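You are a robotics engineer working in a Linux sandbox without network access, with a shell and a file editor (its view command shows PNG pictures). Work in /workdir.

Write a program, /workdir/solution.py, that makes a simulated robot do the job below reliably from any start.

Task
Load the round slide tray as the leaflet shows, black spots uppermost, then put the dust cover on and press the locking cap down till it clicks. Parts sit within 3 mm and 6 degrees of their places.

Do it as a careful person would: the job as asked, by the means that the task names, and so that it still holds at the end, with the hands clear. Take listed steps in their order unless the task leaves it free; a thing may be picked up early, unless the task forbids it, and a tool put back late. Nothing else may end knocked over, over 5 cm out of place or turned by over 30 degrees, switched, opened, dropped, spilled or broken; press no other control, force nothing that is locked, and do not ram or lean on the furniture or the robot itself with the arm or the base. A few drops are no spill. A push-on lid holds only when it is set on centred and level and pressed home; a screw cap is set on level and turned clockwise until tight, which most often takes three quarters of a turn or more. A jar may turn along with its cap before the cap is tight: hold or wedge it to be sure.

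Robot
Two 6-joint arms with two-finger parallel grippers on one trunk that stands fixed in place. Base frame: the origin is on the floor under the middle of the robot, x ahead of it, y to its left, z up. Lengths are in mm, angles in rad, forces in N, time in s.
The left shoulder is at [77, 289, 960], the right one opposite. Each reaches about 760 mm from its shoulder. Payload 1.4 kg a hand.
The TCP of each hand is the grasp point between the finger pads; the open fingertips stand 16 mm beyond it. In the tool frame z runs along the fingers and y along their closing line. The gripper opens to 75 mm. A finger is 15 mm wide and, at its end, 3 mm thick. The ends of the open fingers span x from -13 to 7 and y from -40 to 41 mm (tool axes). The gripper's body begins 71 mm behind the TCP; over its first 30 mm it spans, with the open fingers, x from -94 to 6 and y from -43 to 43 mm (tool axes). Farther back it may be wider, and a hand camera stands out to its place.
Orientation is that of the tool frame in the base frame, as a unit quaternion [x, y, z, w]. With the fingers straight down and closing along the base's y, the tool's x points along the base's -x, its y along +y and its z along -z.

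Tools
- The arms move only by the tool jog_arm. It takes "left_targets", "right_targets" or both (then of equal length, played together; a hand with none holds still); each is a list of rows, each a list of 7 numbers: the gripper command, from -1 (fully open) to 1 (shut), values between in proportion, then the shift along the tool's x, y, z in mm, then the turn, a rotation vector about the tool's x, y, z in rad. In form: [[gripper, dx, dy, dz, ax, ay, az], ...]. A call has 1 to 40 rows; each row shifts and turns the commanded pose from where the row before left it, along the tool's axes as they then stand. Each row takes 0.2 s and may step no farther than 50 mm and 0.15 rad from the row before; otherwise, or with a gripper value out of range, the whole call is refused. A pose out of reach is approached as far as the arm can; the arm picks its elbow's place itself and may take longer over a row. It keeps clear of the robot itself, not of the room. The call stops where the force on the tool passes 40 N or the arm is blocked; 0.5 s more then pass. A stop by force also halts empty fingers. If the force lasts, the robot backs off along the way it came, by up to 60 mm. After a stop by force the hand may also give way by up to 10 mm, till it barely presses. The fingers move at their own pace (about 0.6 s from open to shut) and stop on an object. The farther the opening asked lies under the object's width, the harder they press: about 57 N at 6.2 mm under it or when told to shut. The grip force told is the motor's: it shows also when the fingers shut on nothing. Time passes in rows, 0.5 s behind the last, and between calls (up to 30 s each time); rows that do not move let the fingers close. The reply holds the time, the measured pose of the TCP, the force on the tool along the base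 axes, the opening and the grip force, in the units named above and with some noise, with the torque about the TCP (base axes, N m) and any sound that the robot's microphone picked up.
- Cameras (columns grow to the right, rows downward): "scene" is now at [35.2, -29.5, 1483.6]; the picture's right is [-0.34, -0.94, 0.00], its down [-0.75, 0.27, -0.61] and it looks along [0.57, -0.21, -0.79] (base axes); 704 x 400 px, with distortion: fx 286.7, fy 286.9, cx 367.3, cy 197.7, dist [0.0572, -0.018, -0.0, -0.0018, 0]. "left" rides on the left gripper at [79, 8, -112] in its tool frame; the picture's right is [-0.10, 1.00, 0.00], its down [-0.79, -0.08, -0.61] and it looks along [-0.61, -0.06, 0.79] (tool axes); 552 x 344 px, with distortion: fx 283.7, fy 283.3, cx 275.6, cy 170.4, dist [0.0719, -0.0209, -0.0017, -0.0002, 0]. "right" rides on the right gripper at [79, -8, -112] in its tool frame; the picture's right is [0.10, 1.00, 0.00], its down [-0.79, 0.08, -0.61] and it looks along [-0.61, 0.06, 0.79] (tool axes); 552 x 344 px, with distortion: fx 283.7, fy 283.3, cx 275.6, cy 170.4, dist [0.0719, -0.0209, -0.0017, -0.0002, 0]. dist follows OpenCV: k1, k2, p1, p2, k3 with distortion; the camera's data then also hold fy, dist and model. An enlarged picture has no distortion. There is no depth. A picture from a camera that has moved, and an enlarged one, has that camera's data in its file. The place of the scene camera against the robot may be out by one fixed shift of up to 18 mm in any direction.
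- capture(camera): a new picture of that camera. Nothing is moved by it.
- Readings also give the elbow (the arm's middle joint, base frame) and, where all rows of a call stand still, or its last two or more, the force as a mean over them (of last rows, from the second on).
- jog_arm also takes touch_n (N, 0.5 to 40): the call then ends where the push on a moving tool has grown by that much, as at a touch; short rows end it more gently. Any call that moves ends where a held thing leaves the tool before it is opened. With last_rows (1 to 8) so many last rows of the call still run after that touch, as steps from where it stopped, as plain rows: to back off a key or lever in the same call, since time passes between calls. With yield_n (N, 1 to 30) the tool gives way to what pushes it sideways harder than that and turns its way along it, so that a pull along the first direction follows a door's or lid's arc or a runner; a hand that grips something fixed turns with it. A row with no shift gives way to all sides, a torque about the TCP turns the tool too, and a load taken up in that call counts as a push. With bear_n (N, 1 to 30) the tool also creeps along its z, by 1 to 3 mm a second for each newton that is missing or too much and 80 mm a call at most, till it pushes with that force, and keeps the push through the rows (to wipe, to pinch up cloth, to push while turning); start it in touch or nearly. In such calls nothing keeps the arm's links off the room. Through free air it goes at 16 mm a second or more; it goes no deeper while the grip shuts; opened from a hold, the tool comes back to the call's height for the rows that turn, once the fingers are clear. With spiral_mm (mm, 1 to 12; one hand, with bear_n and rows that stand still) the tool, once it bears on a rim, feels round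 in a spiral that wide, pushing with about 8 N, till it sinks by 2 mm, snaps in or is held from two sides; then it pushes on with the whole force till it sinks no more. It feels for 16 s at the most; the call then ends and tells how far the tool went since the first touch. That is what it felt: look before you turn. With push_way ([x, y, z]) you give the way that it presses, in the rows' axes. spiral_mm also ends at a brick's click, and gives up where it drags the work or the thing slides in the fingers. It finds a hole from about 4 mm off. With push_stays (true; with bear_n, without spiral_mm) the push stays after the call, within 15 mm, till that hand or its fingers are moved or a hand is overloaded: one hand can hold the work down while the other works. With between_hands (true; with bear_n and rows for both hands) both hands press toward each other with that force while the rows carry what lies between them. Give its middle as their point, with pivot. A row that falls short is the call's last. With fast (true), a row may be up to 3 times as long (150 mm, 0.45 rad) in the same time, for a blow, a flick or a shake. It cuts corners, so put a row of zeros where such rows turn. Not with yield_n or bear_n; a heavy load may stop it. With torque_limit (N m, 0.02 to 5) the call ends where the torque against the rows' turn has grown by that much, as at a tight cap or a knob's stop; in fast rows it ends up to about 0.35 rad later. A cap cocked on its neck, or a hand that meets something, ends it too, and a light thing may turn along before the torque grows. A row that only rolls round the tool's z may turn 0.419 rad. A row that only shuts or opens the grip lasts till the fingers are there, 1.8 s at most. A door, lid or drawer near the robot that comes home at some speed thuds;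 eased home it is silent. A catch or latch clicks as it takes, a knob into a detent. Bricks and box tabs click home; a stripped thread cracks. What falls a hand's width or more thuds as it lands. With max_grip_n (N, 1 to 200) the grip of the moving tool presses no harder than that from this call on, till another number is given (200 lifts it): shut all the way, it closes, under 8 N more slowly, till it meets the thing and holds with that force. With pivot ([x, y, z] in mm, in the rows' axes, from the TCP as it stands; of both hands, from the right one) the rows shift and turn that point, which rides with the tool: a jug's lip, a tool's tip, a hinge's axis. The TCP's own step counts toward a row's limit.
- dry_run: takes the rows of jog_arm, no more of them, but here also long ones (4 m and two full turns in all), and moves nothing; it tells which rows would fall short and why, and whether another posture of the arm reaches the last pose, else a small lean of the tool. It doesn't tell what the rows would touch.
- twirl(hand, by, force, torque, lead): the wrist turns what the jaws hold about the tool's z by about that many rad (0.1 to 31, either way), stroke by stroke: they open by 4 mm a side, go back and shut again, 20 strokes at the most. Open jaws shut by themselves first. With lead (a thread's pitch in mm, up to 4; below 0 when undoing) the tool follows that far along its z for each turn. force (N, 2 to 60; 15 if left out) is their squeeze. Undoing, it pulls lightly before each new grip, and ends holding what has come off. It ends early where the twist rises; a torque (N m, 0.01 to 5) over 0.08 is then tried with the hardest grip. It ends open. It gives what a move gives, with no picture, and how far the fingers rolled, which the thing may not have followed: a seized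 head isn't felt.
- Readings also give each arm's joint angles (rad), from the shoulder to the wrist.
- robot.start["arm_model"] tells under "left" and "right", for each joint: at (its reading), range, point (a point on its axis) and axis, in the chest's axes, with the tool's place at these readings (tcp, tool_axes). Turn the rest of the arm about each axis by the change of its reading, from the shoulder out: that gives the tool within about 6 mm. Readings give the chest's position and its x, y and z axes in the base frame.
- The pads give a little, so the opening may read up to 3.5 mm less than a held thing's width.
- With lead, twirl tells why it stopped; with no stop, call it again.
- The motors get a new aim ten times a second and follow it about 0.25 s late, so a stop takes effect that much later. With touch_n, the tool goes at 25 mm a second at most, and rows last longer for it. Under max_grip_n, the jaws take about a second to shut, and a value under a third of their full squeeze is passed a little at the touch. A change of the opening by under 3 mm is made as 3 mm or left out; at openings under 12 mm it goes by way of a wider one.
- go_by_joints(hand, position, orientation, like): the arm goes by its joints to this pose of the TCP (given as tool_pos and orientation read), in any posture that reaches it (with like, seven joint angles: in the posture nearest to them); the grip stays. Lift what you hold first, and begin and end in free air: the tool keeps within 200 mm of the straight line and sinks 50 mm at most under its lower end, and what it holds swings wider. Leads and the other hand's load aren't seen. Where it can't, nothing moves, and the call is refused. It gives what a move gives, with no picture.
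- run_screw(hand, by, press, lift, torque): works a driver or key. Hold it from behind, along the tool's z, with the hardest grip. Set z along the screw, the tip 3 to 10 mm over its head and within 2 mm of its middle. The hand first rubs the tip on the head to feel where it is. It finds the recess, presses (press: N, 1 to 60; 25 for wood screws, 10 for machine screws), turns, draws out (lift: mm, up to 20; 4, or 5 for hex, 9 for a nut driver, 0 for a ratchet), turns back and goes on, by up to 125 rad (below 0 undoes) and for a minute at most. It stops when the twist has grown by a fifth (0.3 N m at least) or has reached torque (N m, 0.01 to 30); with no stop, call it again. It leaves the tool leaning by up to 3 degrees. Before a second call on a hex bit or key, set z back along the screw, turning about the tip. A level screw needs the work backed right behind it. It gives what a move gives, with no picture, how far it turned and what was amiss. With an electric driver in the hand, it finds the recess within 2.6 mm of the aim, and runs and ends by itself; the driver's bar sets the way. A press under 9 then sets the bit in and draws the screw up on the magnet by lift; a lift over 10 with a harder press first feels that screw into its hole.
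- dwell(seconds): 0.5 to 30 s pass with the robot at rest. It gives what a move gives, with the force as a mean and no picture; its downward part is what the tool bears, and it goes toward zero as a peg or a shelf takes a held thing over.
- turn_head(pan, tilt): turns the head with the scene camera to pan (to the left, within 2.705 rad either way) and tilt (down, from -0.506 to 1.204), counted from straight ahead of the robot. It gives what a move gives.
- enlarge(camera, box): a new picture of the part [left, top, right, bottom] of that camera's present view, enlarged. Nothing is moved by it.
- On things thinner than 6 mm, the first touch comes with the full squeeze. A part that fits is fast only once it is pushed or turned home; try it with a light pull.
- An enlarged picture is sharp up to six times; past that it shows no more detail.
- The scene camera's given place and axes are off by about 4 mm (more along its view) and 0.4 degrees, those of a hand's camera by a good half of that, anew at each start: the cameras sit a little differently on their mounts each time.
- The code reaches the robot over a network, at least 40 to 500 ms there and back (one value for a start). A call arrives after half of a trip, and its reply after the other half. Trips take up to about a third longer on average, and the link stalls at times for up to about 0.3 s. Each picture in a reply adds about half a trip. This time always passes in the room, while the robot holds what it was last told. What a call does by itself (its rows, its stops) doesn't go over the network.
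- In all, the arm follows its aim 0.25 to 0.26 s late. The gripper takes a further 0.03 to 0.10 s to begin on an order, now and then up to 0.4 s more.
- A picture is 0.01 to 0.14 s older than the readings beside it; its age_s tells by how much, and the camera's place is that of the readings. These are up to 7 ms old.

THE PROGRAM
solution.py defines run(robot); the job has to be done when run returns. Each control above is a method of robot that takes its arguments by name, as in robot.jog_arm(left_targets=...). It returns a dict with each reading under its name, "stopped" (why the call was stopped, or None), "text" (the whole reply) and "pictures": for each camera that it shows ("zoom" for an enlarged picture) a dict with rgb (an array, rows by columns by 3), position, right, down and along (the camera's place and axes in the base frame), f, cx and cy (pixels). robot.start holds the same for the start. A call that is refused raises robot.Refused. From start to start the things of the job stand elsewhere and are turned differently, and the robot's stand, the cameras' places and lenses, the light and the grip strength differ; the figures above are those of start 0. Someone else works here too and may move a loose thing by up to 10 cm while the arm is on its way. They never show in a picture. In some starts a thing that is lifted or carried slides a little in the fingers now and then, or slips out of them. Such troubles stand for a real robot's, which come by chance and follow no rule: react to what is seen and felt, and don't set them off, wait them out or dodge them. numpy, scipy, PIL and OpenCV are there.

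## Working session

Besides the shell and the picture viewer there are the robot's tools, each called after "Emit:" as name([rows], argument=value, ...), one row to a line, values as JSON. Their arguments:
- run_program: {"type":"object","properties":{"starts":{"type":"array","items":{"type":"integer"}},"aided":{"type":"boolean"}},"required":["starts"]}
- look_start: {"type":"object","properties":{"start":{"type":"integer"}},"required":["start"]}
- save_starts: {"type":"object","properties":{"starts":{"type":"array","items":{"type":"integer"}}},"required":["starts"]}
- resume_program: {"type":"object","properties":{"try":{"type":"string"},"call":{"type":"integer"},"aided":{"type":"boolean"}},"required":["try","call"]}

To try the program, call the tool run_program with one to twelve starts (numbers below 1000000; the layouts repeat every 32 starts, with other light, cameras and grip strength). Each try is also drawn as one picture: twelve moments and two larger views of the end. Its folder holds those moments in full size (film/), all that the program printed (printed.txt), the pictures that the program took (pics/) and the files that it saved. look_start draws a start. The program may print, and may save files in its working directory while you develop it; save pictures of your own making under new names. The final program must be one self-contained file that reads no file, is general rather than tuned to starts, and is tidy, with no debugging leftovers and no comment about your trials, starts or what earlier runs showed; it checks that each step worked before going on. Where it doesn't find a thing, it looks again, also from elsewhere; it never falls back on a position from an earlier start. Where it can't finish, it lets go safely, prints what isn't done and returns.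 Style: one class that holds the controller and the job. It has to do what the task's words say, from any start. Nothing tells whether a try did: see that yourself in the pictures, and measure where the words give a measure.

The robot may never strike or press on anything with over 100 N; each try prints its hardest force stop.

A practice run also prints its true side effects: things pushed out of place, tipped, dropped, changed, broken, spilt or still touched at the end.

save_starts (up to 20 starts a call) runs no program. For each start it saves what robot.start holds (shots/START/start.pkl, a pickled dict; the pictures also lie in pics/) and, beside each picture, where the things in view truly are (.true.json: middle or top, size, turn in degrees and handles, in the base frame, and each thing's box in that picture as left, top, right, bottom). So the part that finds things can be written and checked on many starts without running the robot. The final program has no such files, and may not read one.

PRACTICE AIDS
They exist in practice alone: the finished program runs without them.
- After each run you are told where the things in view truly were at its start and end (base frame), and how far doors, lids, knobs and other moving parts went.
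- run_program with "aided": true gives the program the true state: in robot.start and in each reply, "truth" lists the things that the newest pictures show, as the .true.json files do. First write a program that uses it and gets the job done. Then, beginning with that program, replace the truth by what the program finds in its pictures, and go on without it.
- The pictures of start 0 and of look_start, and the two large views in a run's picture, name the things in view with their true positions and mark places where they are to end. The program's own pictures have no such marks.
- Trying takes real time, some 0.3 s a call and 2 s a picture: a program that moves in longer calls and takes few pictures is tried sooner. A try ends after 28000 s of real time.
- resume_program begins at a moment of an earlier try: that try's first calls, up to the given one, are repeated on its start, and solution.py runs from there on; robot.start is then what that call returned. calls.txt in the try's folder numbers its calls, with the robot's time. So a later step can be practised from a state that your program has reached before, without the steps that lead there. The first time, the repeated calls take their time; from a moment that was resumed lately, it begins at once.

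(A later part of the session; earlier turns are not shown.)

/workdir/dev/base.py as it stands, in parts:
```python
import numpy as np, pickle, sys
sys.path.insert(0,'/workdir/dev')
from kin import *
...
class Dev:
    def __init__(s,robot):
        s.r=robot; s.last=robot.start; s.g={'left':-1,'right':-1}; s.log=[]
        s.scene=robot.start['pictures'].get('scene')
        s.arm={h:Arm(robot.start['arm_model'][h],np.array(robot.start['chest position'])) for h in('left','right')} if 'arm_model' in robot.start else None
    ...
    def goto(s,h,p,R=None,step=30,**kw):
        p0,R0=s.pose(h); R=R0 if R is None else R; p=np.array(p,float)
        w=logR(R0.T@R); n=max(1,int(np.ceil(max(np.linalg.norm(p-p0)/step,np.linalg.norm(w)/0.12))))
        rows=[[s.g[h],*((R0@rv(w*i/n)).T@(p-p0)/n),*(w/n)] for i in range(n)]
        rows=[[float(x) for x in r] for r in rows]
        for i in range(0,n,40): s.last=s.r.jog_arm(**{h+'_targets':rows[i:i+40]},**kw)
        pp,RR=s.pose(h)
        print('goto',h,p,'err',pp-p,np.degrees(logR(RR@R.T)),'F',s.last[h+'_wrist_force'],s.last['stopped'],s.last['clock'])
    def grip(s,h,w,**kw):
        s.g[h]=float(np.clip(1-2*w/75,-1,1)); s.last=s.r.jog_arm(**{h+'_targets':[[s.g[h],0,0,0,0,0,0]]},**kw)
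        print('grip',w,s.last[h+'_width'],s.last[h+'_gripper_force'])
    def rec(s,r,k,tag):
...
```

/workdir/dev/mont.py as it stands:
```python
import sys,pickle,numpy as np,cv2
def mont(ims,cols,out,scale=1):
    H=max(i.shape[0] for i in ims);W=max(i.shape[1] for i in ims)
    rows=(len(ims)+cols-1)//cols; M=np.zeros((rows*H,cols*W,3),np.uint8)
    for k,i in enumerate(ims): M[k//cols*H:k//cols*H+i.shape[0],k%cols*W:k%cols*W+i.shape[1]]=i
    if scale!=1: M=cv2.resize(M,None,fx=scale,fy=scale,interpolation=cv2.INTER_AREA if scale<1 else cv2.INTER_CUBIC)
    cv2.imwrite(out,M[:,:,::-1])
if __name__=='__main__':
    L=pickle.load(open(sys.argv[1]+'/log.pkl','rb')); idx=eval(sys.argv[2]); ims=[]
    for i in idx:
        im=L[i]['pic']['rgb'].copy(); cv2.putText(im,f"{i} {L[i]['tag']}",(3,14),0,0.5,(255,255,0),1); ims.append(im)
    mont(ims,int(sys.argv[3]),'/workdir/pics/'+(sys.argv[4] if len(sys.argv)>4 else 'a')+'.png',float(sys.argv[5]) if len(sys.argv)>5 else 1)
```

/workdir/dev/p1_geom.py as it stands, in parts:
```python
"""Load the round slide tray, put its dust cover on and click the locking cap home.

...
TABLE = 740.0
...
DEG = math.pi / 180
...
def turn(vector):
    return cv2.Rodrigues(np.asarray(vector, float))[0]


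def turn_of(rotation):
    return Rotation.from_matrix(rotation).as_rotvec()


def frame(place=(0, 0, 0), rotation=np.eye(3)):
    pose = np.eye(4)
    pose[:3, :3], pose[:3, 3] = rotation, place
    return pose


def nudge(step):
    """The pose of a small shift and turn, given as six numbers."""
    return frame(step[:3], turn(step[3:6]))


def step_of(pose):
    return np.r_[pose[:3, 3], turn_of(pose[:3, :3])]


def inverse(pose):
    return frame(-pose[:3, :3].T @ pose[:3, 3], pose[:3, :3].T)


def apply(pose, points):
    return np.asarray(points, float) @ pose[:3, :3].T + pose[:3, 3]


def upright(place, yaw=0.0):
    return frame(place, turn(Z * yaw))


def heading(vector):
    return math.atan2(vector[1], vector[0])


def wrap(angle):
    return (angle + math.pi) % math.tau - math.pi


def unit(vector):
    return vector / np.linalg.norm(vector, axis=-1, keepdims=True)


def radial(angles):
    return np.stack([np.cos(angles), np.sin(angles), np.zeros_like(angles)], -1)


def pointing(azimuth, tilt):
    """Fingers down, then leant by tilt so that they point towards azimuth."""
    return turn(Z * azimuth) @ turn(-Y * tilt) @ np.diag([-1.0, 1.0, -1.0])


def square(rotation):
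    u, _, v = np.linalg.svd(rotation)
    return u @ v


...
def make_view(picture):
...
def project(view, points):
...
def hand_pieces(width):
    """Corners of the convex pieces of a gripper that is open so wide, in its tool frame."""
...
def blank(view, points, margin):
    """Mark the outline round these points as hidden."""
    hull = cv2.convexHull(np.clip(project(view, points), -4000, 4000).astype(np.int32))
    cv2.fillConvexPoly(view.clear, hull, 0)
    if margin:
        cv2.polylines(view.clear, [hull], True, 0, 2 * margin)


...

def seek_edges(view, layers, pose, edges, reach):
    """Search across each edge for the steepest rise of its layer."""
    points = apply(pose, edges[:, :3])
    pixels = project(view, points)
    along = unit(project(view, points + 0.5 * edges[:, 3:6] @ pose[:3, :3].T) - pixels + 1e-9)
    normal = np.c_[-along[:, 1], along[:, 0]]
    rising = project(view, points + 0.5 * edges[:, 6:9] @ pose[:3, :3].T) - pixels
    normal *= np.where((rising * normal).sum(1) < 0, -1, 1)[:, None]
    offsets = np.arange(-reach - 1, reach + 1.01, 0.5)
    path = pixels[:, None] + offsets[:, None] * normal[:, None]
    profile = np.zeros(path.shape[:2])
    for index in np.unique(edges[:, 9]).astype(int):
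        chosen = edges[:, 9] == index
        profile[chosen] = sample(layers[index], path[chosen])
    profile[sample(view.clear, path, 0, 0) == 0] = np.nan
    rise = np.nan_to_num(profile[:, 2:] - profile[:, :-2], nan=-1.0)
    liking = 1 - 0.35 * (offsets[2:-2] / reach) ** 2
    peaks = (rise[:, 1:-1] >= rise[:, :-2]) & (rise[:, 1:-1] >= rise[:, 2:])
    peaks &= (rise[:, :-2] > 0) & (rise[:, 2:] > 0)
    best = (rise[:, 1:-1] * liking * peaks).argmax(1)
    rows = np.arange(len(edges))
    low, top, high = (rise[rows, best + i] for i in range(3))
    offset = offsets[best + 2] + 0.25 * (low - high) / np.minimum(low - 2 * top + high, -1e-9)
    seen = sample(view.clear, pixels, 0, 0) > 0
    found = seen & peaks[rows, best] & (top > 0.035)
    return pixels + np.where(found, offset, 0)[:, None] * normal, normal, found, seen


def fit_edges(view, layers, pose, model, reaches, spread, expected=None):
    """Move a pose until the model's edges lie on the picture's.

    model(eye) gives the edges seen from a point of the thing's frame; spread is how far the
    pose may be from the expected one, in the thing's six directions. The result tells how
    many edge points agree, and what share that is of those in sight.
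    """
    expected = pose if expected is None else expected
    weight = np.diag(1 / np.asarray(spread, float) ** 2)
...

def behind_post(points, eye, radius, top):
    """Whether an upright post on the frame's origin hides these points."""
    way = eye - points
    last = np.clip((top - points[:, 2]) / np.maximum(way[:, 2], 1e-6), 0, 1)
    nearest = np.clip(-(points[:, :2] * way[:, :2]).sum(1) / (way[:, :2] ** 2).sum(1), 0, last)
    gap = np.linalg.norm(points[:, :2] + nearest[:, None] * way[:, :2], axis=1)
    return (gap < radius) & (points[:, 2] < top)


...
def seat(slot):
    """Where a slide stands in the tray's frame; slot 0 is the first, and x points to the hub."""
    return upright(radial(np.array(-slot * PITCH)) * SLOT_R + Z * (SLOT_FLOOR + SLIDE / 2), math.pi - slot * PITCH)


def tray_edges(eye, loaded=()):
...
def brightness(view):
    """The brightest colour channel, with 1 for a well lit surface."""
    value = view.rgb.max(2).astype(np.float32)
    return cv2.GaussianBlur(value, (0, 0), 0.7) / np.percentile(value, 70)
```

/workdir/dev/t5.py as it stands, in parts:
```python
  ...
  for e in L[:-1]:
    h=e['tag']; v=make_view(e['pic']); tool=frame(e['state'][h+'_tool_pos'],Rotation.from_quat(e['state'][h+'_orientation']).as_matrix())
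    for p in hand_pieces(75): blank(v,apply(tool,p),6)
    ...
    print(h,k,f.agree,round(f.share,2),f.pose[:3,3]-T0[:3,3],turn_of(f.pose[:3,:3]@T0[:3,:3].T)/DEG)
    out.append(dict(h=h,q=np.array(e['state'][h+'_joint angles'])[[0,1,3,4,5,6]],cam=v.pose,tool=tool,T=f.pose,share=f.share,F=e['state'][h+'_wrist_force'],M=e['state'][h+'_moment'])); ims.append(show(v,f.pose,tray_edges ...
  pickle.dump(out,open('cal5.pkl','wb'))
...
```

```bash
cd /workdir
cd dev; python3 - <<'EOF'
s=open('p1_geom.py').read()
a=s.index('def fit_edges'); b=s.index('def behind_post')
s=s[:a]+'''def fit_edges(view, layers, pose, model, reaches, expected, weight):
    """Move a pose until the model's edges lie on the picture's.

    model(eye) gives the edges seen from a point of the thing's frame; weight (6 x 6) holds the
    pose to the expected one. The result tells how many edge points agree, what share that is
    of those in sight, and how firmly they fix each of the six directions.
    """
    probe = np.array([0.1] * 3 + [0.001] * 3)
    nudges = [nudge(row) for row in np.diag(probe)]
    for reach in reaches:
        edges = model(apply(inverse(pose), view.pose[:3, 3]))
        targets, normal, found, seen = seek_edges(view, layers, pose, edges, reach)
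        if found.sum() < 8:
            return SimpleNamespace(pose=pose, agree=0, share=0.0, firmness=np.zeros((6, 6)))
        points, targets, normal = edges[found, :3], targets[found], normal[found]

        def misses(trial):
            return ((project(view, apply(trial, points)) - targets) * normal).sum(1)

        scale = max(0.7, reach / 3.5)
        for soft in (2 * scale, 1.4 * scale, scale, scale):
            miss = misses(pose)
            slope = np.stack([misses(pose @ small) - miss for small in nudges], 1) / probe
            trust = 1 / (soft * (1 + (miss / soft) ** 2)) ** 2
            firmness = slope.T @ (trust[:, None] * slope)
            pull = slope.T @ (trust * miss) + weight @ step_of(inverse(expected) @ pose)
            pose = pose @ nudge(-np.linalg.solve(firmness + weight, pull))
    agree = int((np.abs(misses(pose)) < 0.9).sum())
    return SimpleNamespace(pose=pose, agree=agree, share=agree / seen.sum(), firmness=firmness)


def likely_shifts(view, layers, pose, model, spread, count):
    """Poses within this spread (6 x 6) that move the whole outline onto the picture's edges."""
    edges = model(apply(inverse(pose), view.pose[:3, 3]))
    edges = edges[::max(1, len(edges) // 160)]
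    pixels, normal = edge_normals(view, pose, edges)
    middle = edges[:, :3].mean(0)
    probe = np.array([0.1] * 3 + [0.001] * 3)
    slope = np.stack([project(view, apply(pose @ nudge(row), middle)) - project(view, apply(pose, middle))
                      for row in np.diag(probe)], 1) / probe
    scatter = slope @ spread @ slope.T
    reach = int(min(90, 3.2 * math.sqrt(scatter.diagonal().max()))) // 2 * 2 + 2
    steps = np.arange(-reach, reach + 1, 2)
    shifts = np.stack(np.meshgrid(steps, steps, indexing="ij"), -1)
    places = np.rint(pixels).astype(int) + shifts[:, :, None]
    column = np.clip(places[..., 0], 0, view.clear.shape[1] - 1)
    row = np.clip(places[..., 1], 0, view.clear.shape[0] - 1)
    clear = cv2.erode(view.clear, np.ones((5, 5)), borderValue=0)
    score = np.zeros(shifts.shape[:2], np.float32)
    for index in np.unique(edges[:, 9]).astype(int):
        chosen = edges[:, 9] == index
        down, right = (g * clear for g in np.gradient(cv2.GaussianBlur(layers[index], (0, 0), 1.6)))
        at = row[..., chosen], column[..., chosen]
        score += np.tanh(20 * (right[at] * normal[chosen, 0] + down[at] * normal[chosen, 1])).sum(-1)
    tops = score >= cv2.dilate(score, np.ones((5, 5)))
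    best = shifts[tops][np.argsort(-score[tops])[:count]]
    return [pose @ nudge(spread @ slope.T @ np.linalg.solve(scatter, shift)) for shift in best]


def match(view, layers, expected, model, spread, good=0.75):
    """The best fit of a model within this spread (6 x 6) of its expected pose."""
    weight = np.linalg.inv(spread)
    fits = [fit_edges(view, layers, expected, model, (6, 4, 3, 2), expected, weight)]
    if fits[0].share < good:
        fits += [fit_edges(view, layers, start, model, (9, 7, 5, 4, 3, 2, 2), expected, weight)
                 for start in likely_shifts(view, layers, expected, model, spread, 5)]
    return max(fits, key=lambda fit: fit.agree * fit.share)


'''+s[b:]
a=s.index('def seek_edges'); b=s.index('    offsets = np.arange(-reach - 1')
s=s[:a]+'''def edge_normals(view, pose, edges):
    """Where the edge points lie in the picture, and which way their layers rise there."""
    points = apply(pose, edges[:, :3])
    pixels = project(view, points)
    along = unit(project(view, points + 0.5 * edges[:, 3:6] @ pose[:3, :3].T) - pixels + 1e-9)
    normal = np.c_[-along[:, 1], along[:, 0]]
    rising = project(view, points + 0.5 * edges[:, 6:9] @ pose[:3, :3].T) - pixels
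    return pixels, normal * np.where((rising * normal).sum(1) < 0, -1, 1)[:, None]


def seek_edges(view, layers, pose, edges, reach):
    """Search across each edge for the steepest rise of its layer."""
    pixels, normal = edge_normals(view, pose, edges)
'''+s[b:]
open('p1_geom.py','w').write(s)
EOF
cat > p3_arm.py <<'EOF'


# ---------------------------------------------------------------- the arms

JOINTS = [0, 1, 3, 4, 5, 6]


def make_arm(start, hand):
    model = start["arm_model"][hand]
    chest = frame(start["chest position"], square(np.array(start["chest axes"]).T))
    return SimpleNamespace(
        at=np.array(model["at"])[JOINTS], limits=np.array(model["range"])[JOINTS],
        points=apply(chest, np.array(model["point"])[JOINTS]),
        axes=unit(np.array(model["axis"])[JOINTS]) @ chest[:3, :3].T,
        tool=chest @ frame(model["tcp"], square(np.array(model["tool_axes"]).T)))


def forward(arm, joints):
    """The tool's pose, and how it shifts and turns with each joint."""
    pose, points, axes = np.eye(4), np.zeros((6, 3)), np.zeros((6, 3))
    for i, (point, axis) in enumerate(zip(arm.points, arm.axes)):
        points[i], axes[i] = apply(pose, point), pose[:3, :3] @ axis
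        rotation = turn(axis * (joints[i] - arm.at[i]))
        pose = pose @ frame(point - rotation @ point, rotation)
    pose = pose @ arm.tool
    return pose, np.vstack([np.cross(axes, pose[:3, 3] - points).T, axes.T])


def solve_joints(arm, pose, guess=None):
    """Joint angles for a pose of the tool, with the elbow up; None if it is out of reach."""
    if guess is None:
        guess = [heading(pose[:3, 3] - arm.points[0]) * arm.axes[0, 2], 0.8, 1.2, 0.7, 1.57, 0.0]
    joints, scale = np.array(guess, float), np.array([1.0] * 3 + [200.0] * 3)
    for _ in range(30):
        now, slope = forward(arm, joints)
        miss = np.r_[pose[:3, 3] - now[:3, 3], turn_of(pose[:3, :3] @ now[:3, :3].T)] * scale
        if np.linalg.norm(miss) < 0.05:
            return joints
        slope = slope * scale[:, None]
        step = np.linalg.solve(slope.T @ slope + 20 * np.eye(6), slope.T @ miss)
        joints = joints + step * min(1, 0.5 / np.abs(step).max())
        joints[2] = max(joints[2], 0.28)
    return None


def eased(count):
    """Shares of a way, in so many steps, with a soft start and end."""
    even = np.arange(1, count + 1) / count
    return even if count < 3 else 0.35 * even + 0.65 * (1 - np.cos(math.pi * even)) / 2


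def between(first, last, share):
    step = step_of(inverse(first) @ last)
    return first @ nudge(step * share)
EOF
cat > p4_ctrl.py <<'EOF'


# ---------------------------------------------------------------- controller and job

HANDS = ("left", "right")

# What is estimated from the pictures, with its scatter before the first look. An arm has six
# joint offsets, its camera's shift and turn on the mount, and the sag of its wrist.
ARM_DOUBT = [0.025, 0.02, 0.02, 0.04, 0.05, 0.06] + [2.0] * 3 + [0.004] * 3 + [0.008]
DOUBTS = {"left": ARM_DOUBT, "right": ARM_DOUBT, "scene": [10.0] * 3 + [0.006] * 3, "table": [2.0],
          "tray": [0.0] * 3, "rack": [0.0] * 3, "cover": [0.0] * 3, "cap": [0.0] * 3}
PLAY = np.diag([0.6] * 3 + [0.0025] * 3) ** 2
MOVED = np.array([25.0, 25.0, 0.15])


class SlideTrayJob:
    """Calibrates the arms from their pictures, moves them, and does the job's steps."""

    def __init__(self, robot):
        self.robot, self.now = robot, robot.start
        self.arms = {hand: make_arm(robot.start, hand) for hand in HANDS}
        self.aim = {hand: self.reading(hand) for hand in HANDS}
        self.jaws = {hand: robot.start[hand + "_width"] for hand in HANDS}
        self.mounts = {hand: inverse(self.arms[hand].tool) @ make_view(robot.start["pictures"][hand]).pose
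                       for hand in HANDS}
        ends = np.cumsum([len(doubt) for doubt in DOUBTS.values()])
        self.part = {name: np.arange(end - len(doubt), end) for (name, doubt), end in zip(DOUBTS.items(), ends)}
        self.state = np.zeros(ends[-1])
        self.doubt = np.diag(np.concatenate(list(DOUBTS.values())) ** 2)
        self.state[self.part["table"]] = TABLE
        self.loaded, self.racked = [], {}

    # ------------------------------------------------------------ where things are

    def reading(self, hand):
        return frame(self.now[hand + "_tool_pos"], Rotation.from_quat(self.now[hand + "_orientation"]).as_matrix())

    def joints(self, hand):
        return np.array(self.now[hand + "_joint angles"])[JOINTS]

    def joint_error(self, hand, joints, state):
        """How far the true joints lie from their readings."""
        values = state[self.part[hand]]
        error = values[:6].copy()
        error[3] += values[12] * math.cos(joints[1] + joints[2] + joints[3] - math.pi / 2) * math.sin(joints[4])
        return error

    def correction(self, hand, joints, state):
        """Takes a pose as it is read to where it truly is."""
        arm = self.arms[hand]
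        return forward(arm, joints + self.joint_error(hand, joints, state))[0] @ inverse(forward(arm, joints)[0])

    def tool(self, hand):
        return self.correction(hand, self.joints(hand), self.state) @ self.reading(hand)

    def eye(self, view, state):
        """The true pose of the camera that took a picture."""
        values = state[self.part[view.camera]]
        if view.camera == "scene":
            return frame(values[:3]) @ view.read @ frame(rotation=turn(values[3:]))
        return self.correction(view.camera, view.joints, state) @ view.read @ nudge(values[6:12])

    def place(self, thing, state=None):
        state = self.state if state is None else state
        x, y, yaw = state[self.part[thing]]
        return upright([x, y, state[self.part["table"]][0]], yaw)

    def put(self, thing, pose, doubt=MOVED):
        """Believe a thing to be here, and forget what tied it to the rest."""
        part = self.part[thing]
        self.state[part] = pose[0, 3], pose[1, 3], heading(pose[:3, 0])
        self.doubt[part, :] = self.doubt[:, part] = 0
        self.doubt[part, part] = np.square(doubt)

    def picture(self, camera, box=None):
        if box is None:
            view = make_view(self.robot.capture(camera=camera)["pictures"][camera])
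        else:
            view = make_view(self.robot.enlarge(camera=camera, box=[int(v) for v in box])["pictures"]["zoom"])
        view.camera, view.read = camera, view.pose
        if camera != "scene":
            view.joints = self.joints(camera)
            view.tool = view.read @ inverse(self.mounts[camera])
            for piece in hand_pieces(max(self.now[camera + "_width"], 3.0)):
                blank(view, apply(view.tool, piece), 5)
        view.pose = self.eye(view, self.state)
        return view

    def sight(self, view, thing, state):
        """A thing's pose in a camera's frame, and how that changes with the estimate."""
        seen = inverse(self.eye(view, state)) @ self.place(thing, state)
        slope = np.zeros((6, len(state)))
        for i in np.r_[self.part[view.camera], self.part["table"], self.part[thing]]:
            other = state + 1e-4 * (np.arange(len(state)) == i)
            slope[:, i] = step_of(inverse(seen) @ inverse(self.eye(view, other)) @ self.place(thing, other)) / 1e-4
        return seen, slope

    def learn(self, view, thing, fit):
        """Work a fit into the estimate (an iterated Kalman step)."""
        measured = inverse(view.pose) @ fit.pose
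        state = self.state
        for attempt in range(4):
            seen, slope = self.sight(view, thing, state)
            miss = step_of(inverse(seen) @ measured) + slope @ (state - self.state)
            trust = np.linalg.solve(np.eye(6) + fit.firmness @ (slope @ self.doubt @ slope.T + PLAY), fit.firmness)
            if attempt == 0 and miss @ trust @ miss > 20:
                self.put(thing, self.place(thing), 2 * MOVED)
                continue
            gain = self.doubt @ slope.T @ trust
            state = self.state + gain @ miss
        self.state = state
        self.doubt = self.doubt - gain @ slope @ self.doubt
        self.doubt = (self.doubt + self.doubt.T) / 2
        view.pose = self.eye(view, state)
        return view.pose @ measured

    def measure(self, view, thing):
        """A thing's pose as this picture shows it, or None if it isn't seen near its place."""
        model, layers, least, share = self.outline(view, thing)
        _, slope = self.sight(view, thing, self.state)
        spread = slope @ self.doubt @ slope.T + 2 * PLAY + np.diag([10.0, 10.0, 0, 0, 0, 0.06]) ** 2
        fit = match(view, layers, self.place(thing), model, spread)
        self.trace("fit", view, thing, fit, model)
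        if fit.agree < least or fit.share < share:
            return None
        return self.learn(view, thing, fit)

    def outline(self, view, thing):
        """A thing's edge model, the layers it is sought in, and what counts as a fit."""
        return lambda eye: tray_edges(eye, self.loaded), [brightness(view)], 40, 0.6

    def trace(self, *args):
        pass

    # ------------------------------------------------------------ moving

    def command(self, hand, pose, guess=None):
        """The joint readings at which the tool truly has this pose, or None."""
        joints = solve_joints(self.arms[hand], pose, guess)
        return None if joints is None else joints - self.joint_error(hand, joints, self.state)

    def slack(self, hand, pose):
        """How far (rad) the arm stays from its joints' ends and from full stretch at this pose."""
        joints = self.command(hand, pose)
        if joints is None:
            return -1.0
        limits = self.arms[hand].limits
        return min((joints - limits[:, 0]).min(), (limits[:, 1] - joints).min(), (joints[2] - 0.35) / 2)

    def jog(self, hand, poses, rest=2, **options):
        """Play commanded poses as rows; False if the call was stopped."""
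        rows = []
        for pose in list(poses) + [None] * rest:
            pose = self.aim[hand] if pose is None else pose
            step = step_of(inverse(self.aim[hand]) @ pose)
            count = int(max(np.linalg.norm(step[:3]) / 48, np.linalg.norm(step[3:]) / 0.145)) + 1
            start = self.aim[hand]
            for share in np.arange(1, count + 1) / count:
                stop = between(start, pose, share)
                rows.append([1 - self.jaws[hand] / 37.5, *step_of(inverse(self.aim[hand]) @ stop)])
                self.aim[hand] = stop
        rows = np.round(rows, 5)
        rows[:, 0] = np.clip(rows[:, 0], -1, 1)
        for first in range(0, len(rows), 40):
            self.now = self.robot.jog_arm(**{hand + "_targets": rows[first:first + 40].tolist()}, **options)
            if self.now["stopped"]:
                self.trace("stopped", self.now["stopped"])
                self.aim[hand] = self.reading(hand)
                return False
        return True

    def move(self, hand, *poses, pace=12.0, **options):
        """Take the tool in straight lines through these true poses."""
        way, last = [], self.aim[hand]
        for pose in poses:
            joints = self.command(hand, pose, self.joints(hand))
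            joints = self.joints(hand) if joints is None else joints
            goal = inverse(self.correction(hand, joints, self.state)) @ pose
            step = step_of(inverse(last) @ goal)
            count = int(max(np.linalg.norm(step[:3]), 250 * np.linalg.norm(step[3:])) / pace) + 1
            way += [between(last, goal, share) for share in eased(count)]
            last = goal
        return self.jog(hand, way, **options)

    def travel(self, hand, *poses, pace=32.0):
        """Take the tool through these true poses by the joints' shortest way."""
        arm, way = self.arms[hand], []
        last = solve_joints(arm, self.aim[hand], self.joints(hand))
        last = self.joints(hand) if last is None else last
        for pose in poses:
            goal = self.command(hand, pose)
            if goal is None:
                raise RuntimeError(f"a pose is out of the {hand} arm's reach")
            step = step_of(inverse(forward(arm, last)[0]) @ forward(arm, goal)[0])
            length = max(np.linalg.norm(step[:3]), 330 * np.linalg.norm(step[3:]), 250 * np.abs(goal - last).max())
            way += [forward(arm, last + (goal - last) * share)[0] for share in eased(int(length / pace) + 1)]
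            last = goal
        return self.jog(hand, way)

    def settle(self, hand, pose, within=1.0, tries=4, point=(0, 0, 0)):
        """Lead the command on until this point of the tool, which trails it, is where the pose has it."""
        for _ in range(tries):
            tool = self.tool(hand)
            miss = apply(pose, point) - apply(tool, point)
            twist = turn_of(tool[:3, :3].T @ pose[:3, :3])
            self.trace("settle", miss, twist)
            if np.all(np.abs(miss) <= within) and np.linalg.norm(twist) < 0.02:
                break
            twist = twist * (np.linalg.norm(twist) > 0.008)
            shift = 0.85 * miss @ tool[:3, :3] - np.cross(twist, point)
            aim = self.aim[hand]
            self.jog(hand, [aim @ nudge(np.r_[shift, twist])], rest=1)
            self.aim[hand] = aim

    def grip(self, hand, width, force=200):
        self.jaws[hand] = width
        self.jog(hand, [], rest=1, max_grip_n=force)
        return self.now[hand + "_width"]

    def viewpoint(self, hand, point, swing=0.0, distance=260.0, tilt=15 * DEG):
        """A pose within reach whose camera has this point in the clear part of its picture."""
        azimuth = heading(point - self.arms[hand].points[0]) + swing
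        mount = self.mounts[hand]
        ray = mount[:3, :3] @ unit(np.array([0, -0.3, 1]))
        for lean in np.arange(tilt, 50 * DEG, 5 * DEG):
            rotation = pointing(azimuth, lean)
            pose = frame(point - rotation @ (mount[:3, 3] + ray * distance), rotation)
            if self.slack(hand, pose) > 0.1:
                return pose
        return None

    def park_pose(self, hand):
        side = 1 if hand == "left" else -1
        azimuth = side * 50 * DEG
        foot = self.arms[hand].points[0] * [1, 1, 0]
        return frame(foot + 230 * radial(np.array(azimuth)) + Z * (TABLE + 330), pointing(azimuth, 30 * DEG))
EOF
cat > build.sh <<'EOF'
cd /workdir/dev; cat p[0-9]_*.py > sol.py
EOF
cat > wrap.py <<'EOF'
import sys,pickle,time; sys.path.insert(0,'/workdir/dev')
from sol import *
np.set_printoptions(precision=2,suppress=True,linewidth=190)
class Dev(SlideTrayJob):
    verbose=True
    def __init__(s,robot):
        s.log=[]; super().__init__(robot)
    def picture(s,camera,box=None):
        v=super().picture(camera,box); s.log.append(dict(view=v,tag='',now={k:x for k,x in s.now.items() if k not in('text','pictures')},marks=[],
            tools={h:s.tool(h) for h in HANDS},places={t:s.place(t) for t in('tray','rack','cover','cap')},pose0=v.pose.copy(),loaded=list(s.loaded),racked=dict(s.racked),state=s.state.copy(),doubt=s.doubt.copy())); return v
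    def tag(s,t,**k): s.log[-1]['tag']+=t; s.log[-1].update(k)
    def trace(s,kind,*a):
        if kind=='fit':
            view,thing,fit,model=a; e=[x for x in s.log if x['view'] is view][-1]; i=[x is e for x in s.log].index(True)
            e['tag']+=' '+thing; e['marks'].append(project(view,apply(fit.pose,model(apply(inverse(fit.pose),view.pose[:3,3]))[:,:3])))
            d=step_of(inverse(s.place(thing))@fit.pose) if thing in s.part else np.zeros(6)
            print(f"#{i} {s.now['clock']} {view.camera} {thing} n={fit.agree} share={fit.share:.2f}",*((d[:3],d[3:]/DEG) if thing in s.part else ()))
        elif kind=='settle':
            if s.verbose: print('    settle',a[0],a[1]/DEG)
        else: print('  ',s.now['clock'],kind,*a)
    def true(s,name,r=None):
        for t in (r or s.robot.start).get('truth',[]):
            if t['name']==name: return t
    def save(s): pickle.dump(s.log,open('log.pkl','wb'))
    def cal(s):
        for h in HANDS:
            x=s.state[s.part[h]]; sd=np.sqrt(s.doubt.diagonal())[s.part[h]]; print(h,x[:6]/DEG,x[6:9],x[9:]/DEG,'sd',sd[:6]/DEG,sd[6:9])
        print('scene',s.state[s.part['scene']][:3],'table',s.state[s.part['table']],'tray',s.state[s.part['tray']]*[1,1,1/DEG])
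EOF
cat > show.py <<'EOF'
import sys,pickle,glob,numpy as np,cv2
from mont import mont
def load(n): return pickle.load(open(glob.glob(f'/workdir/runs/{int(n):03d}_*')[0]+'/log.pkl','rb'))
def pic(e,i,sc=1,crop=None,marks=True):
    v=e['view']; im=v.rgb; o=np.zeros(2)
    if crop: im=im[crop[1]:crop[3],crop[0]:crop[2]]; o=np.array(crop[:2])
    im=cv2.resize(im,None,fx=sc,fy=sc,interpolation=cv2.INTER_CUBIC)
    for m,c in zip(e['marks'] if marks else [],[(0,255,0),(0,255,255),(255,0,255),(255,255,0)]*9):
        for u in m: cv2.circle(im,tuple(int(x) for x in np.clip((u-o+.5)*sc-.5,-99,9999)*16),14,c,-1,cv2.LINE_AA,4)
    cv2.putText(im,f"{i}{e['tag']}",(3,im.shape[0]-6),0,0.5,(255,255,0),1); return im
if __name__=='__main__':
    a=sys.argv; L=load(a[1]); sc=float(a[4]) if len(a)>4 else 1; crop=eval(a[5]) if len(a)>5 else None
    mont([pic(L[i],i%len(L),sc,crop,len(a)<7) for i in eval(a[2])],int(a[3]),'/workdir/pics/a.png')
EOF
sh build.sh; cd ..; cat > solution.py <<'EOF'
import sys; sys.path.insert(0,'/workdir/dev')
from wrap import *
def run(robot):
    j=Dev(robot)
    try: go(j)
    finally: j.save()
def go(j):
    t=j.true('round slide tray'); j.put('tray',upright(t['centre'],(t['yaw']-90)*DEG),[2,2,.02])
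    for h in HANDS: j.travel(h,j.park_pose(h))
    h='left'; P=j.place('tray')[:3,3]+Z*30
    for sw,tl in ((0,15),(45,15),(-45,15),(0,40)):
        p=j.viewpoint(h,P,sw*DEG,tilt=tl*DEG)
        if p is None: continue
        j.travel(h,p); j.measure(j.picture(h),'tray'); j.cal()
    j.grip(h,22)
    for name,tilt in (('green',15),('pink',45),('white',30)):
        t=j.true(name+' slide'); P=np.array(t['centre'])+Z*25; R=pointing((t['yaw']+90)*DEG,tilt*DEG)
        j.travel(h,frame(P+Z*110,R),frame(P+Z*45,R)); j.picture(h); j.tag(name)
    j.picture(h,[180,0,372,120])
    G=frame(P-Z*9-R[:,2]*11,R)
    j.move(h,frame(Z*25)@G); j.settle(h,frame(Z*25)@G); j.picture(h)
    j.move(h,G,pace=6); j.settle(h,G); j.picture(h)
    print(j.grip(h,0),j.now[h+'_gripper_force']); j.picture(h); print(step_of(inverse(G)@j.tool(h)))
    j.move(h,frame(Z*30)@G,frame(Z*90)@G); j.picture(h); j.picture(h,[180,0,372,180]); 
    print(j.true(name+' slide',j.robot.capture(camera=h)), apply(j.tool(h)@inverse(G),P-Z*25))
    held=inverse(G)@upright(P-Z*25,(t['yaw']+90)*DEG)
    T=j.place('tray'); az=heading(T[:3,3]-j.arms[h].points[0])
    k=min(range(12),key=lambda k:abs(wrap(heading((T@seat(k))[:3,0])-az)))
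    S=T@seat(k)@inverse(held)
    j.travel(h,frame(Z*90)@S,frame(Z*45)@S); T=j.measure(j.picture(h),'tray'); S=T@seat(k)@inverse(held)
    j.move(h,frame(Z*32)@S); j.settle(h,frame(Z*32)@S,0.6,6,held[:3,3]-25*held[:3,2]); T=j.measure(j.picture(h),'tray');j.picture(h,[180,0,372,180]); S=T@seat(k)@inverse(held)
    for z in (22,10,0):
        j.move(h,frame(Z*z)@S,pace=4); print(z,step_of(inverse(T@seat(k))@j.tool(h)@held),j.now[h+'_wrist_force']); j.picture(h)
    j.grip(h,12); j.picture(h); j.move(h,frame(Z*50)@S); j.measure(j.picture(h),'tray')
    print(j.true(name+' slide',j.robot.capture(camera=h)),(T@seat(k))[:3,3])
EOF
```

```text
(no output)
```

Emit:
run_program(starts=[5], aided=true)

```text
start 5: the program ran to its end; ended at 64 s after 48 calls; force stops 0; side effects: none; picture: runs/011_start5/film.png
truly, at the start (base frame, mm): round slide tray middle [493.0, -115.0, 784.0], turned -48.0 degrees; blue slide middle [516.0, 155.0, 771.0], turned -103.0 degrees; yellow slide middle [541.0, 260.0, 771.0], turned -103.0 degrees; red slide middle [499.0, 85.0, 771.0], turned -103.0 degrees; white slide middle [558.0, 330.0, 771.0], turned -103.0 degrees; green slide middle [533.0, 225.0, 771.0], turned -103.0 degrees; orange slide middle [508.0, 120.0, 771.0], turned -103.0 degrees; purple slide middle [550.0, 295.0, 771.0], turned -103.0 degrees; pink slide middle [525.0, 190.0, 771.0], turned -103.0 degrees; dust cover middle [495.0, -363.0, 757.0], turned 97.0 degrees; locking cap middle [633.0, -343.0, 750.0], turned -44.0 degrees; black divider middle [444.0, 630.0, 756.0], turned -90.0 degrees; front cover middle [535.0, 630.0, 756.0], turned -90.0 degrees; yellow ticket pad middle [448.0, 800.0, 758.0], turned -90.0 degrees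; ribbed board middle [535.0, 715.0, 747.0], turned -90.0 degrees; slide sorter middle [529.0, 207.0, 751.0], turned -103.0 degrees
truly, at the end (base frame, mm): round slide tray middle [493.0, -115.0, 784.0], turned -48.0 degrees; blue slide middle [515.0, 151.0, 771.0], turned -103.0 degrees; red slide middle [498.0, 79.0, 771.0], turned -103.0 degrees; white slide middle [455.0, -72.0, 771.0], turned -138.0 degrees; orange slide middle [507.0, 116.0, 771.0], turned -103.0 degrees; dust cover middle [495.0, -363.0, 757.0], turned 97.0 degrees; locking cap middle [633.0, -343.0, 750.0], turned -44.0 degrees; slide sorter middle [528.0, 203.0, 751.0], turned -103.0 degrees; slide leaflet middle [763.0, 138.0, 873.0], turned -91.0 degrees; type leaflet middle [786.0, -325.0, 873.0], turned 90.0 degrees
-5.11] [0.49 1.21 1.14] [ 0.06 -0.01  0.    0.01] sd [0.35 0.55 0.97 0.68 0.51 1.19] [1.96 1.76 1.82]
right [0. 0. 0. 0. 0. 0.] [0. 0. 0.] [0. 0. 0. 0.] sd [1.43 1.15 1.15 2.29 2.86 3.44] [2. 2. 2.]
scene [0. 0. 0.] table [739.59] tray [ 491.67 -113.97 -137.4 ]
#1 16.7 left tray n=282 share=0.93 [ 0.82 -0.95  0.94] [ 0.46 -0.05 -0.05]
left [-0.33  0.73 -0.2   0.87  0.08 -6.04] [-1.04  1.15  1.3 ] [ 0.02 -0.04  0.04  0.01] sd [0.24 0.51 0.92 0.64 0.2  0.65] [1.19 1.68 1.28]
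right [0. 0. 0. 0. 0. 0.] [0. 0. 0.] [0. 0. 0. 0.] sd [1.43 1.15 1.15 2.29 2.86 3.44] [2. 2. 2.]
scene [0. 0. 0.] table [739.56] tray [ 491.45 -113.56 -138.11]
#2 21.4 left tray n=288 share=0.95 [-1.07 -0.87 -0.06] [ 0.21 -0.08  0.05]
left [-0.2   0.69 -0.36  1.1   0.16 -5.84] [-0.36  0.71  2.17] [ 0.07 -0.02  0.03  0.03] sd [0.21 0.48 0.86 0.58 0.12 0.49] [0.93 1.53 0.92]
right [0. 0. 0. 0. 0. 0.] [0. 0. 0.] [0. 0. 0. 0.] sd [1.43 1.15 1.15 2.29 2.86 3.44] [2. 2. 2.]
scene [0. 0. 0.] table [739.66] tray [ 491.27 -113.39 -137.99]
#3 24.5 left tray n=260 share=0.92 [1.13 1.21 0.95] [ 0.07 -0.06  0.04]
left [-0.21  0.45  0.    0.91  0.17 -5.93] [-0.18  0.6   2.06] [ 0.06 -0.04  0.01  0.24] sd [0.21 0.34 0.45 0.27 0.12 0.41] [0.91 1.36 0.86]
right [0. 0. 0. 0. 0. 0.] [0. 0. 0.] [0. 0. 0. 0.] sd [1.43 1.15 1.15 2.29 2.86 3.44] [2. 2. 2.]
scene [0. 0. 0.] table [740.05] tray [ 490.82 -112.96 -138.06]
    settle [-0.06  0.19 -2.78] [0.24 0.24 0.11]
    settle [-0.4   0.34  0.84] [0.13 0.13 0.15]
    settle [-1.19 -0.3  -1.98] [0.25 0.12 0.12]
    settle [0.36 0.22 0.12] [0.24 0.13 0.11]
2.0 55.4
[ 1.    1.18  0.7  -0.   -0.    0.  ]
{'name': 'white slide', 'centre': [552.0, 325.0, 853.0], 'size': [3.0, 50.0, 50.0], 'yaw': -103.0, 'tilt': 1, 'foot_top_z': [827.0, 878.0]} [554.44 329.85 851.91]
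#13 50.8 left tray n=249 share=0.93 [-0.4  -0.08 -0.47] [-0.02 -0.01  0.09]
    settle [ 1.99 -0.11  1.05] [-0.31  0.19 -0.26]
    settle [1.02 0.64 0.46] [-0.24  0.3  -0.27]
    settle [ 0.03 -0.17  0.59] [ 0.05 -0.08  0.06]
#14 54.6 left tray n=213 share=0.83 [-0.46 -0.16 -0.33] [-0.04 -0.04  0.01]
22 [ 3.77 -0.4  25.99 -0.   -0.01 -0.  ] [-0.2, 0.1, 0.6]
10 [ 3.07 -0.26 12.06 -0.   -0.01  0.  ] [0.3, 0.4, 0.8]
0 [ 3.4  -0.58  3.79 -0.   -0.01  0.  ] [-0.4, 0.4, -0.6]
#20 63.8 left tray n=214 share=0.86 [-0.77 -0.12  0.19] [ 0.01 -0.03  0.03]
{'name': 'white slide', 'centre': [455.0, -72.0, 771.0], 'size': [3.0, 50.0, 50.0], 'yaw': -138.0, 'tilt': 0, 'foot_top_z': [746.0, 796.0]} [452.94 -70.31 768.78]
```

```bash
cd /workdir; ls; ls dev runs; wc -l dev/*.py solution.py
```

```text
dev
pics
runs
shots
solution.py
start0
dev:
__pycache__
base.py
build.sh
cal5.pkl
kin.py
mont.py
p1_geom.py
p3_arm.py
p4_ctrl.py
show.py
sol.py
t1.py
t2.py
t3.py
t4.py
t5.py
t6.py
vis.py
wrap.py

runs:
002_start1
003_start4
004_start4
005_start4
006_start4
007_start4
008_start4
009_start4
010_start5
011_start5
   41 dev/base.py
   39 dev/kin.py
   12 dev/mont.py
  347 dev/p1_geom.py
   54 dev/p3_arm.py
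  236 dev/p4_ctrl.py
   13 dev/show.py
  637 dev/sol.py
   15 dev/t1.py
   18 dev/t2.py
   10 dev/t3.py
   83 dev/t4.py
   25 dev/t5.py
   31 dev/t6.py
   30 dev/vis.py
   28 dev/wrap.py
   35 solution.py
 1654 total
```

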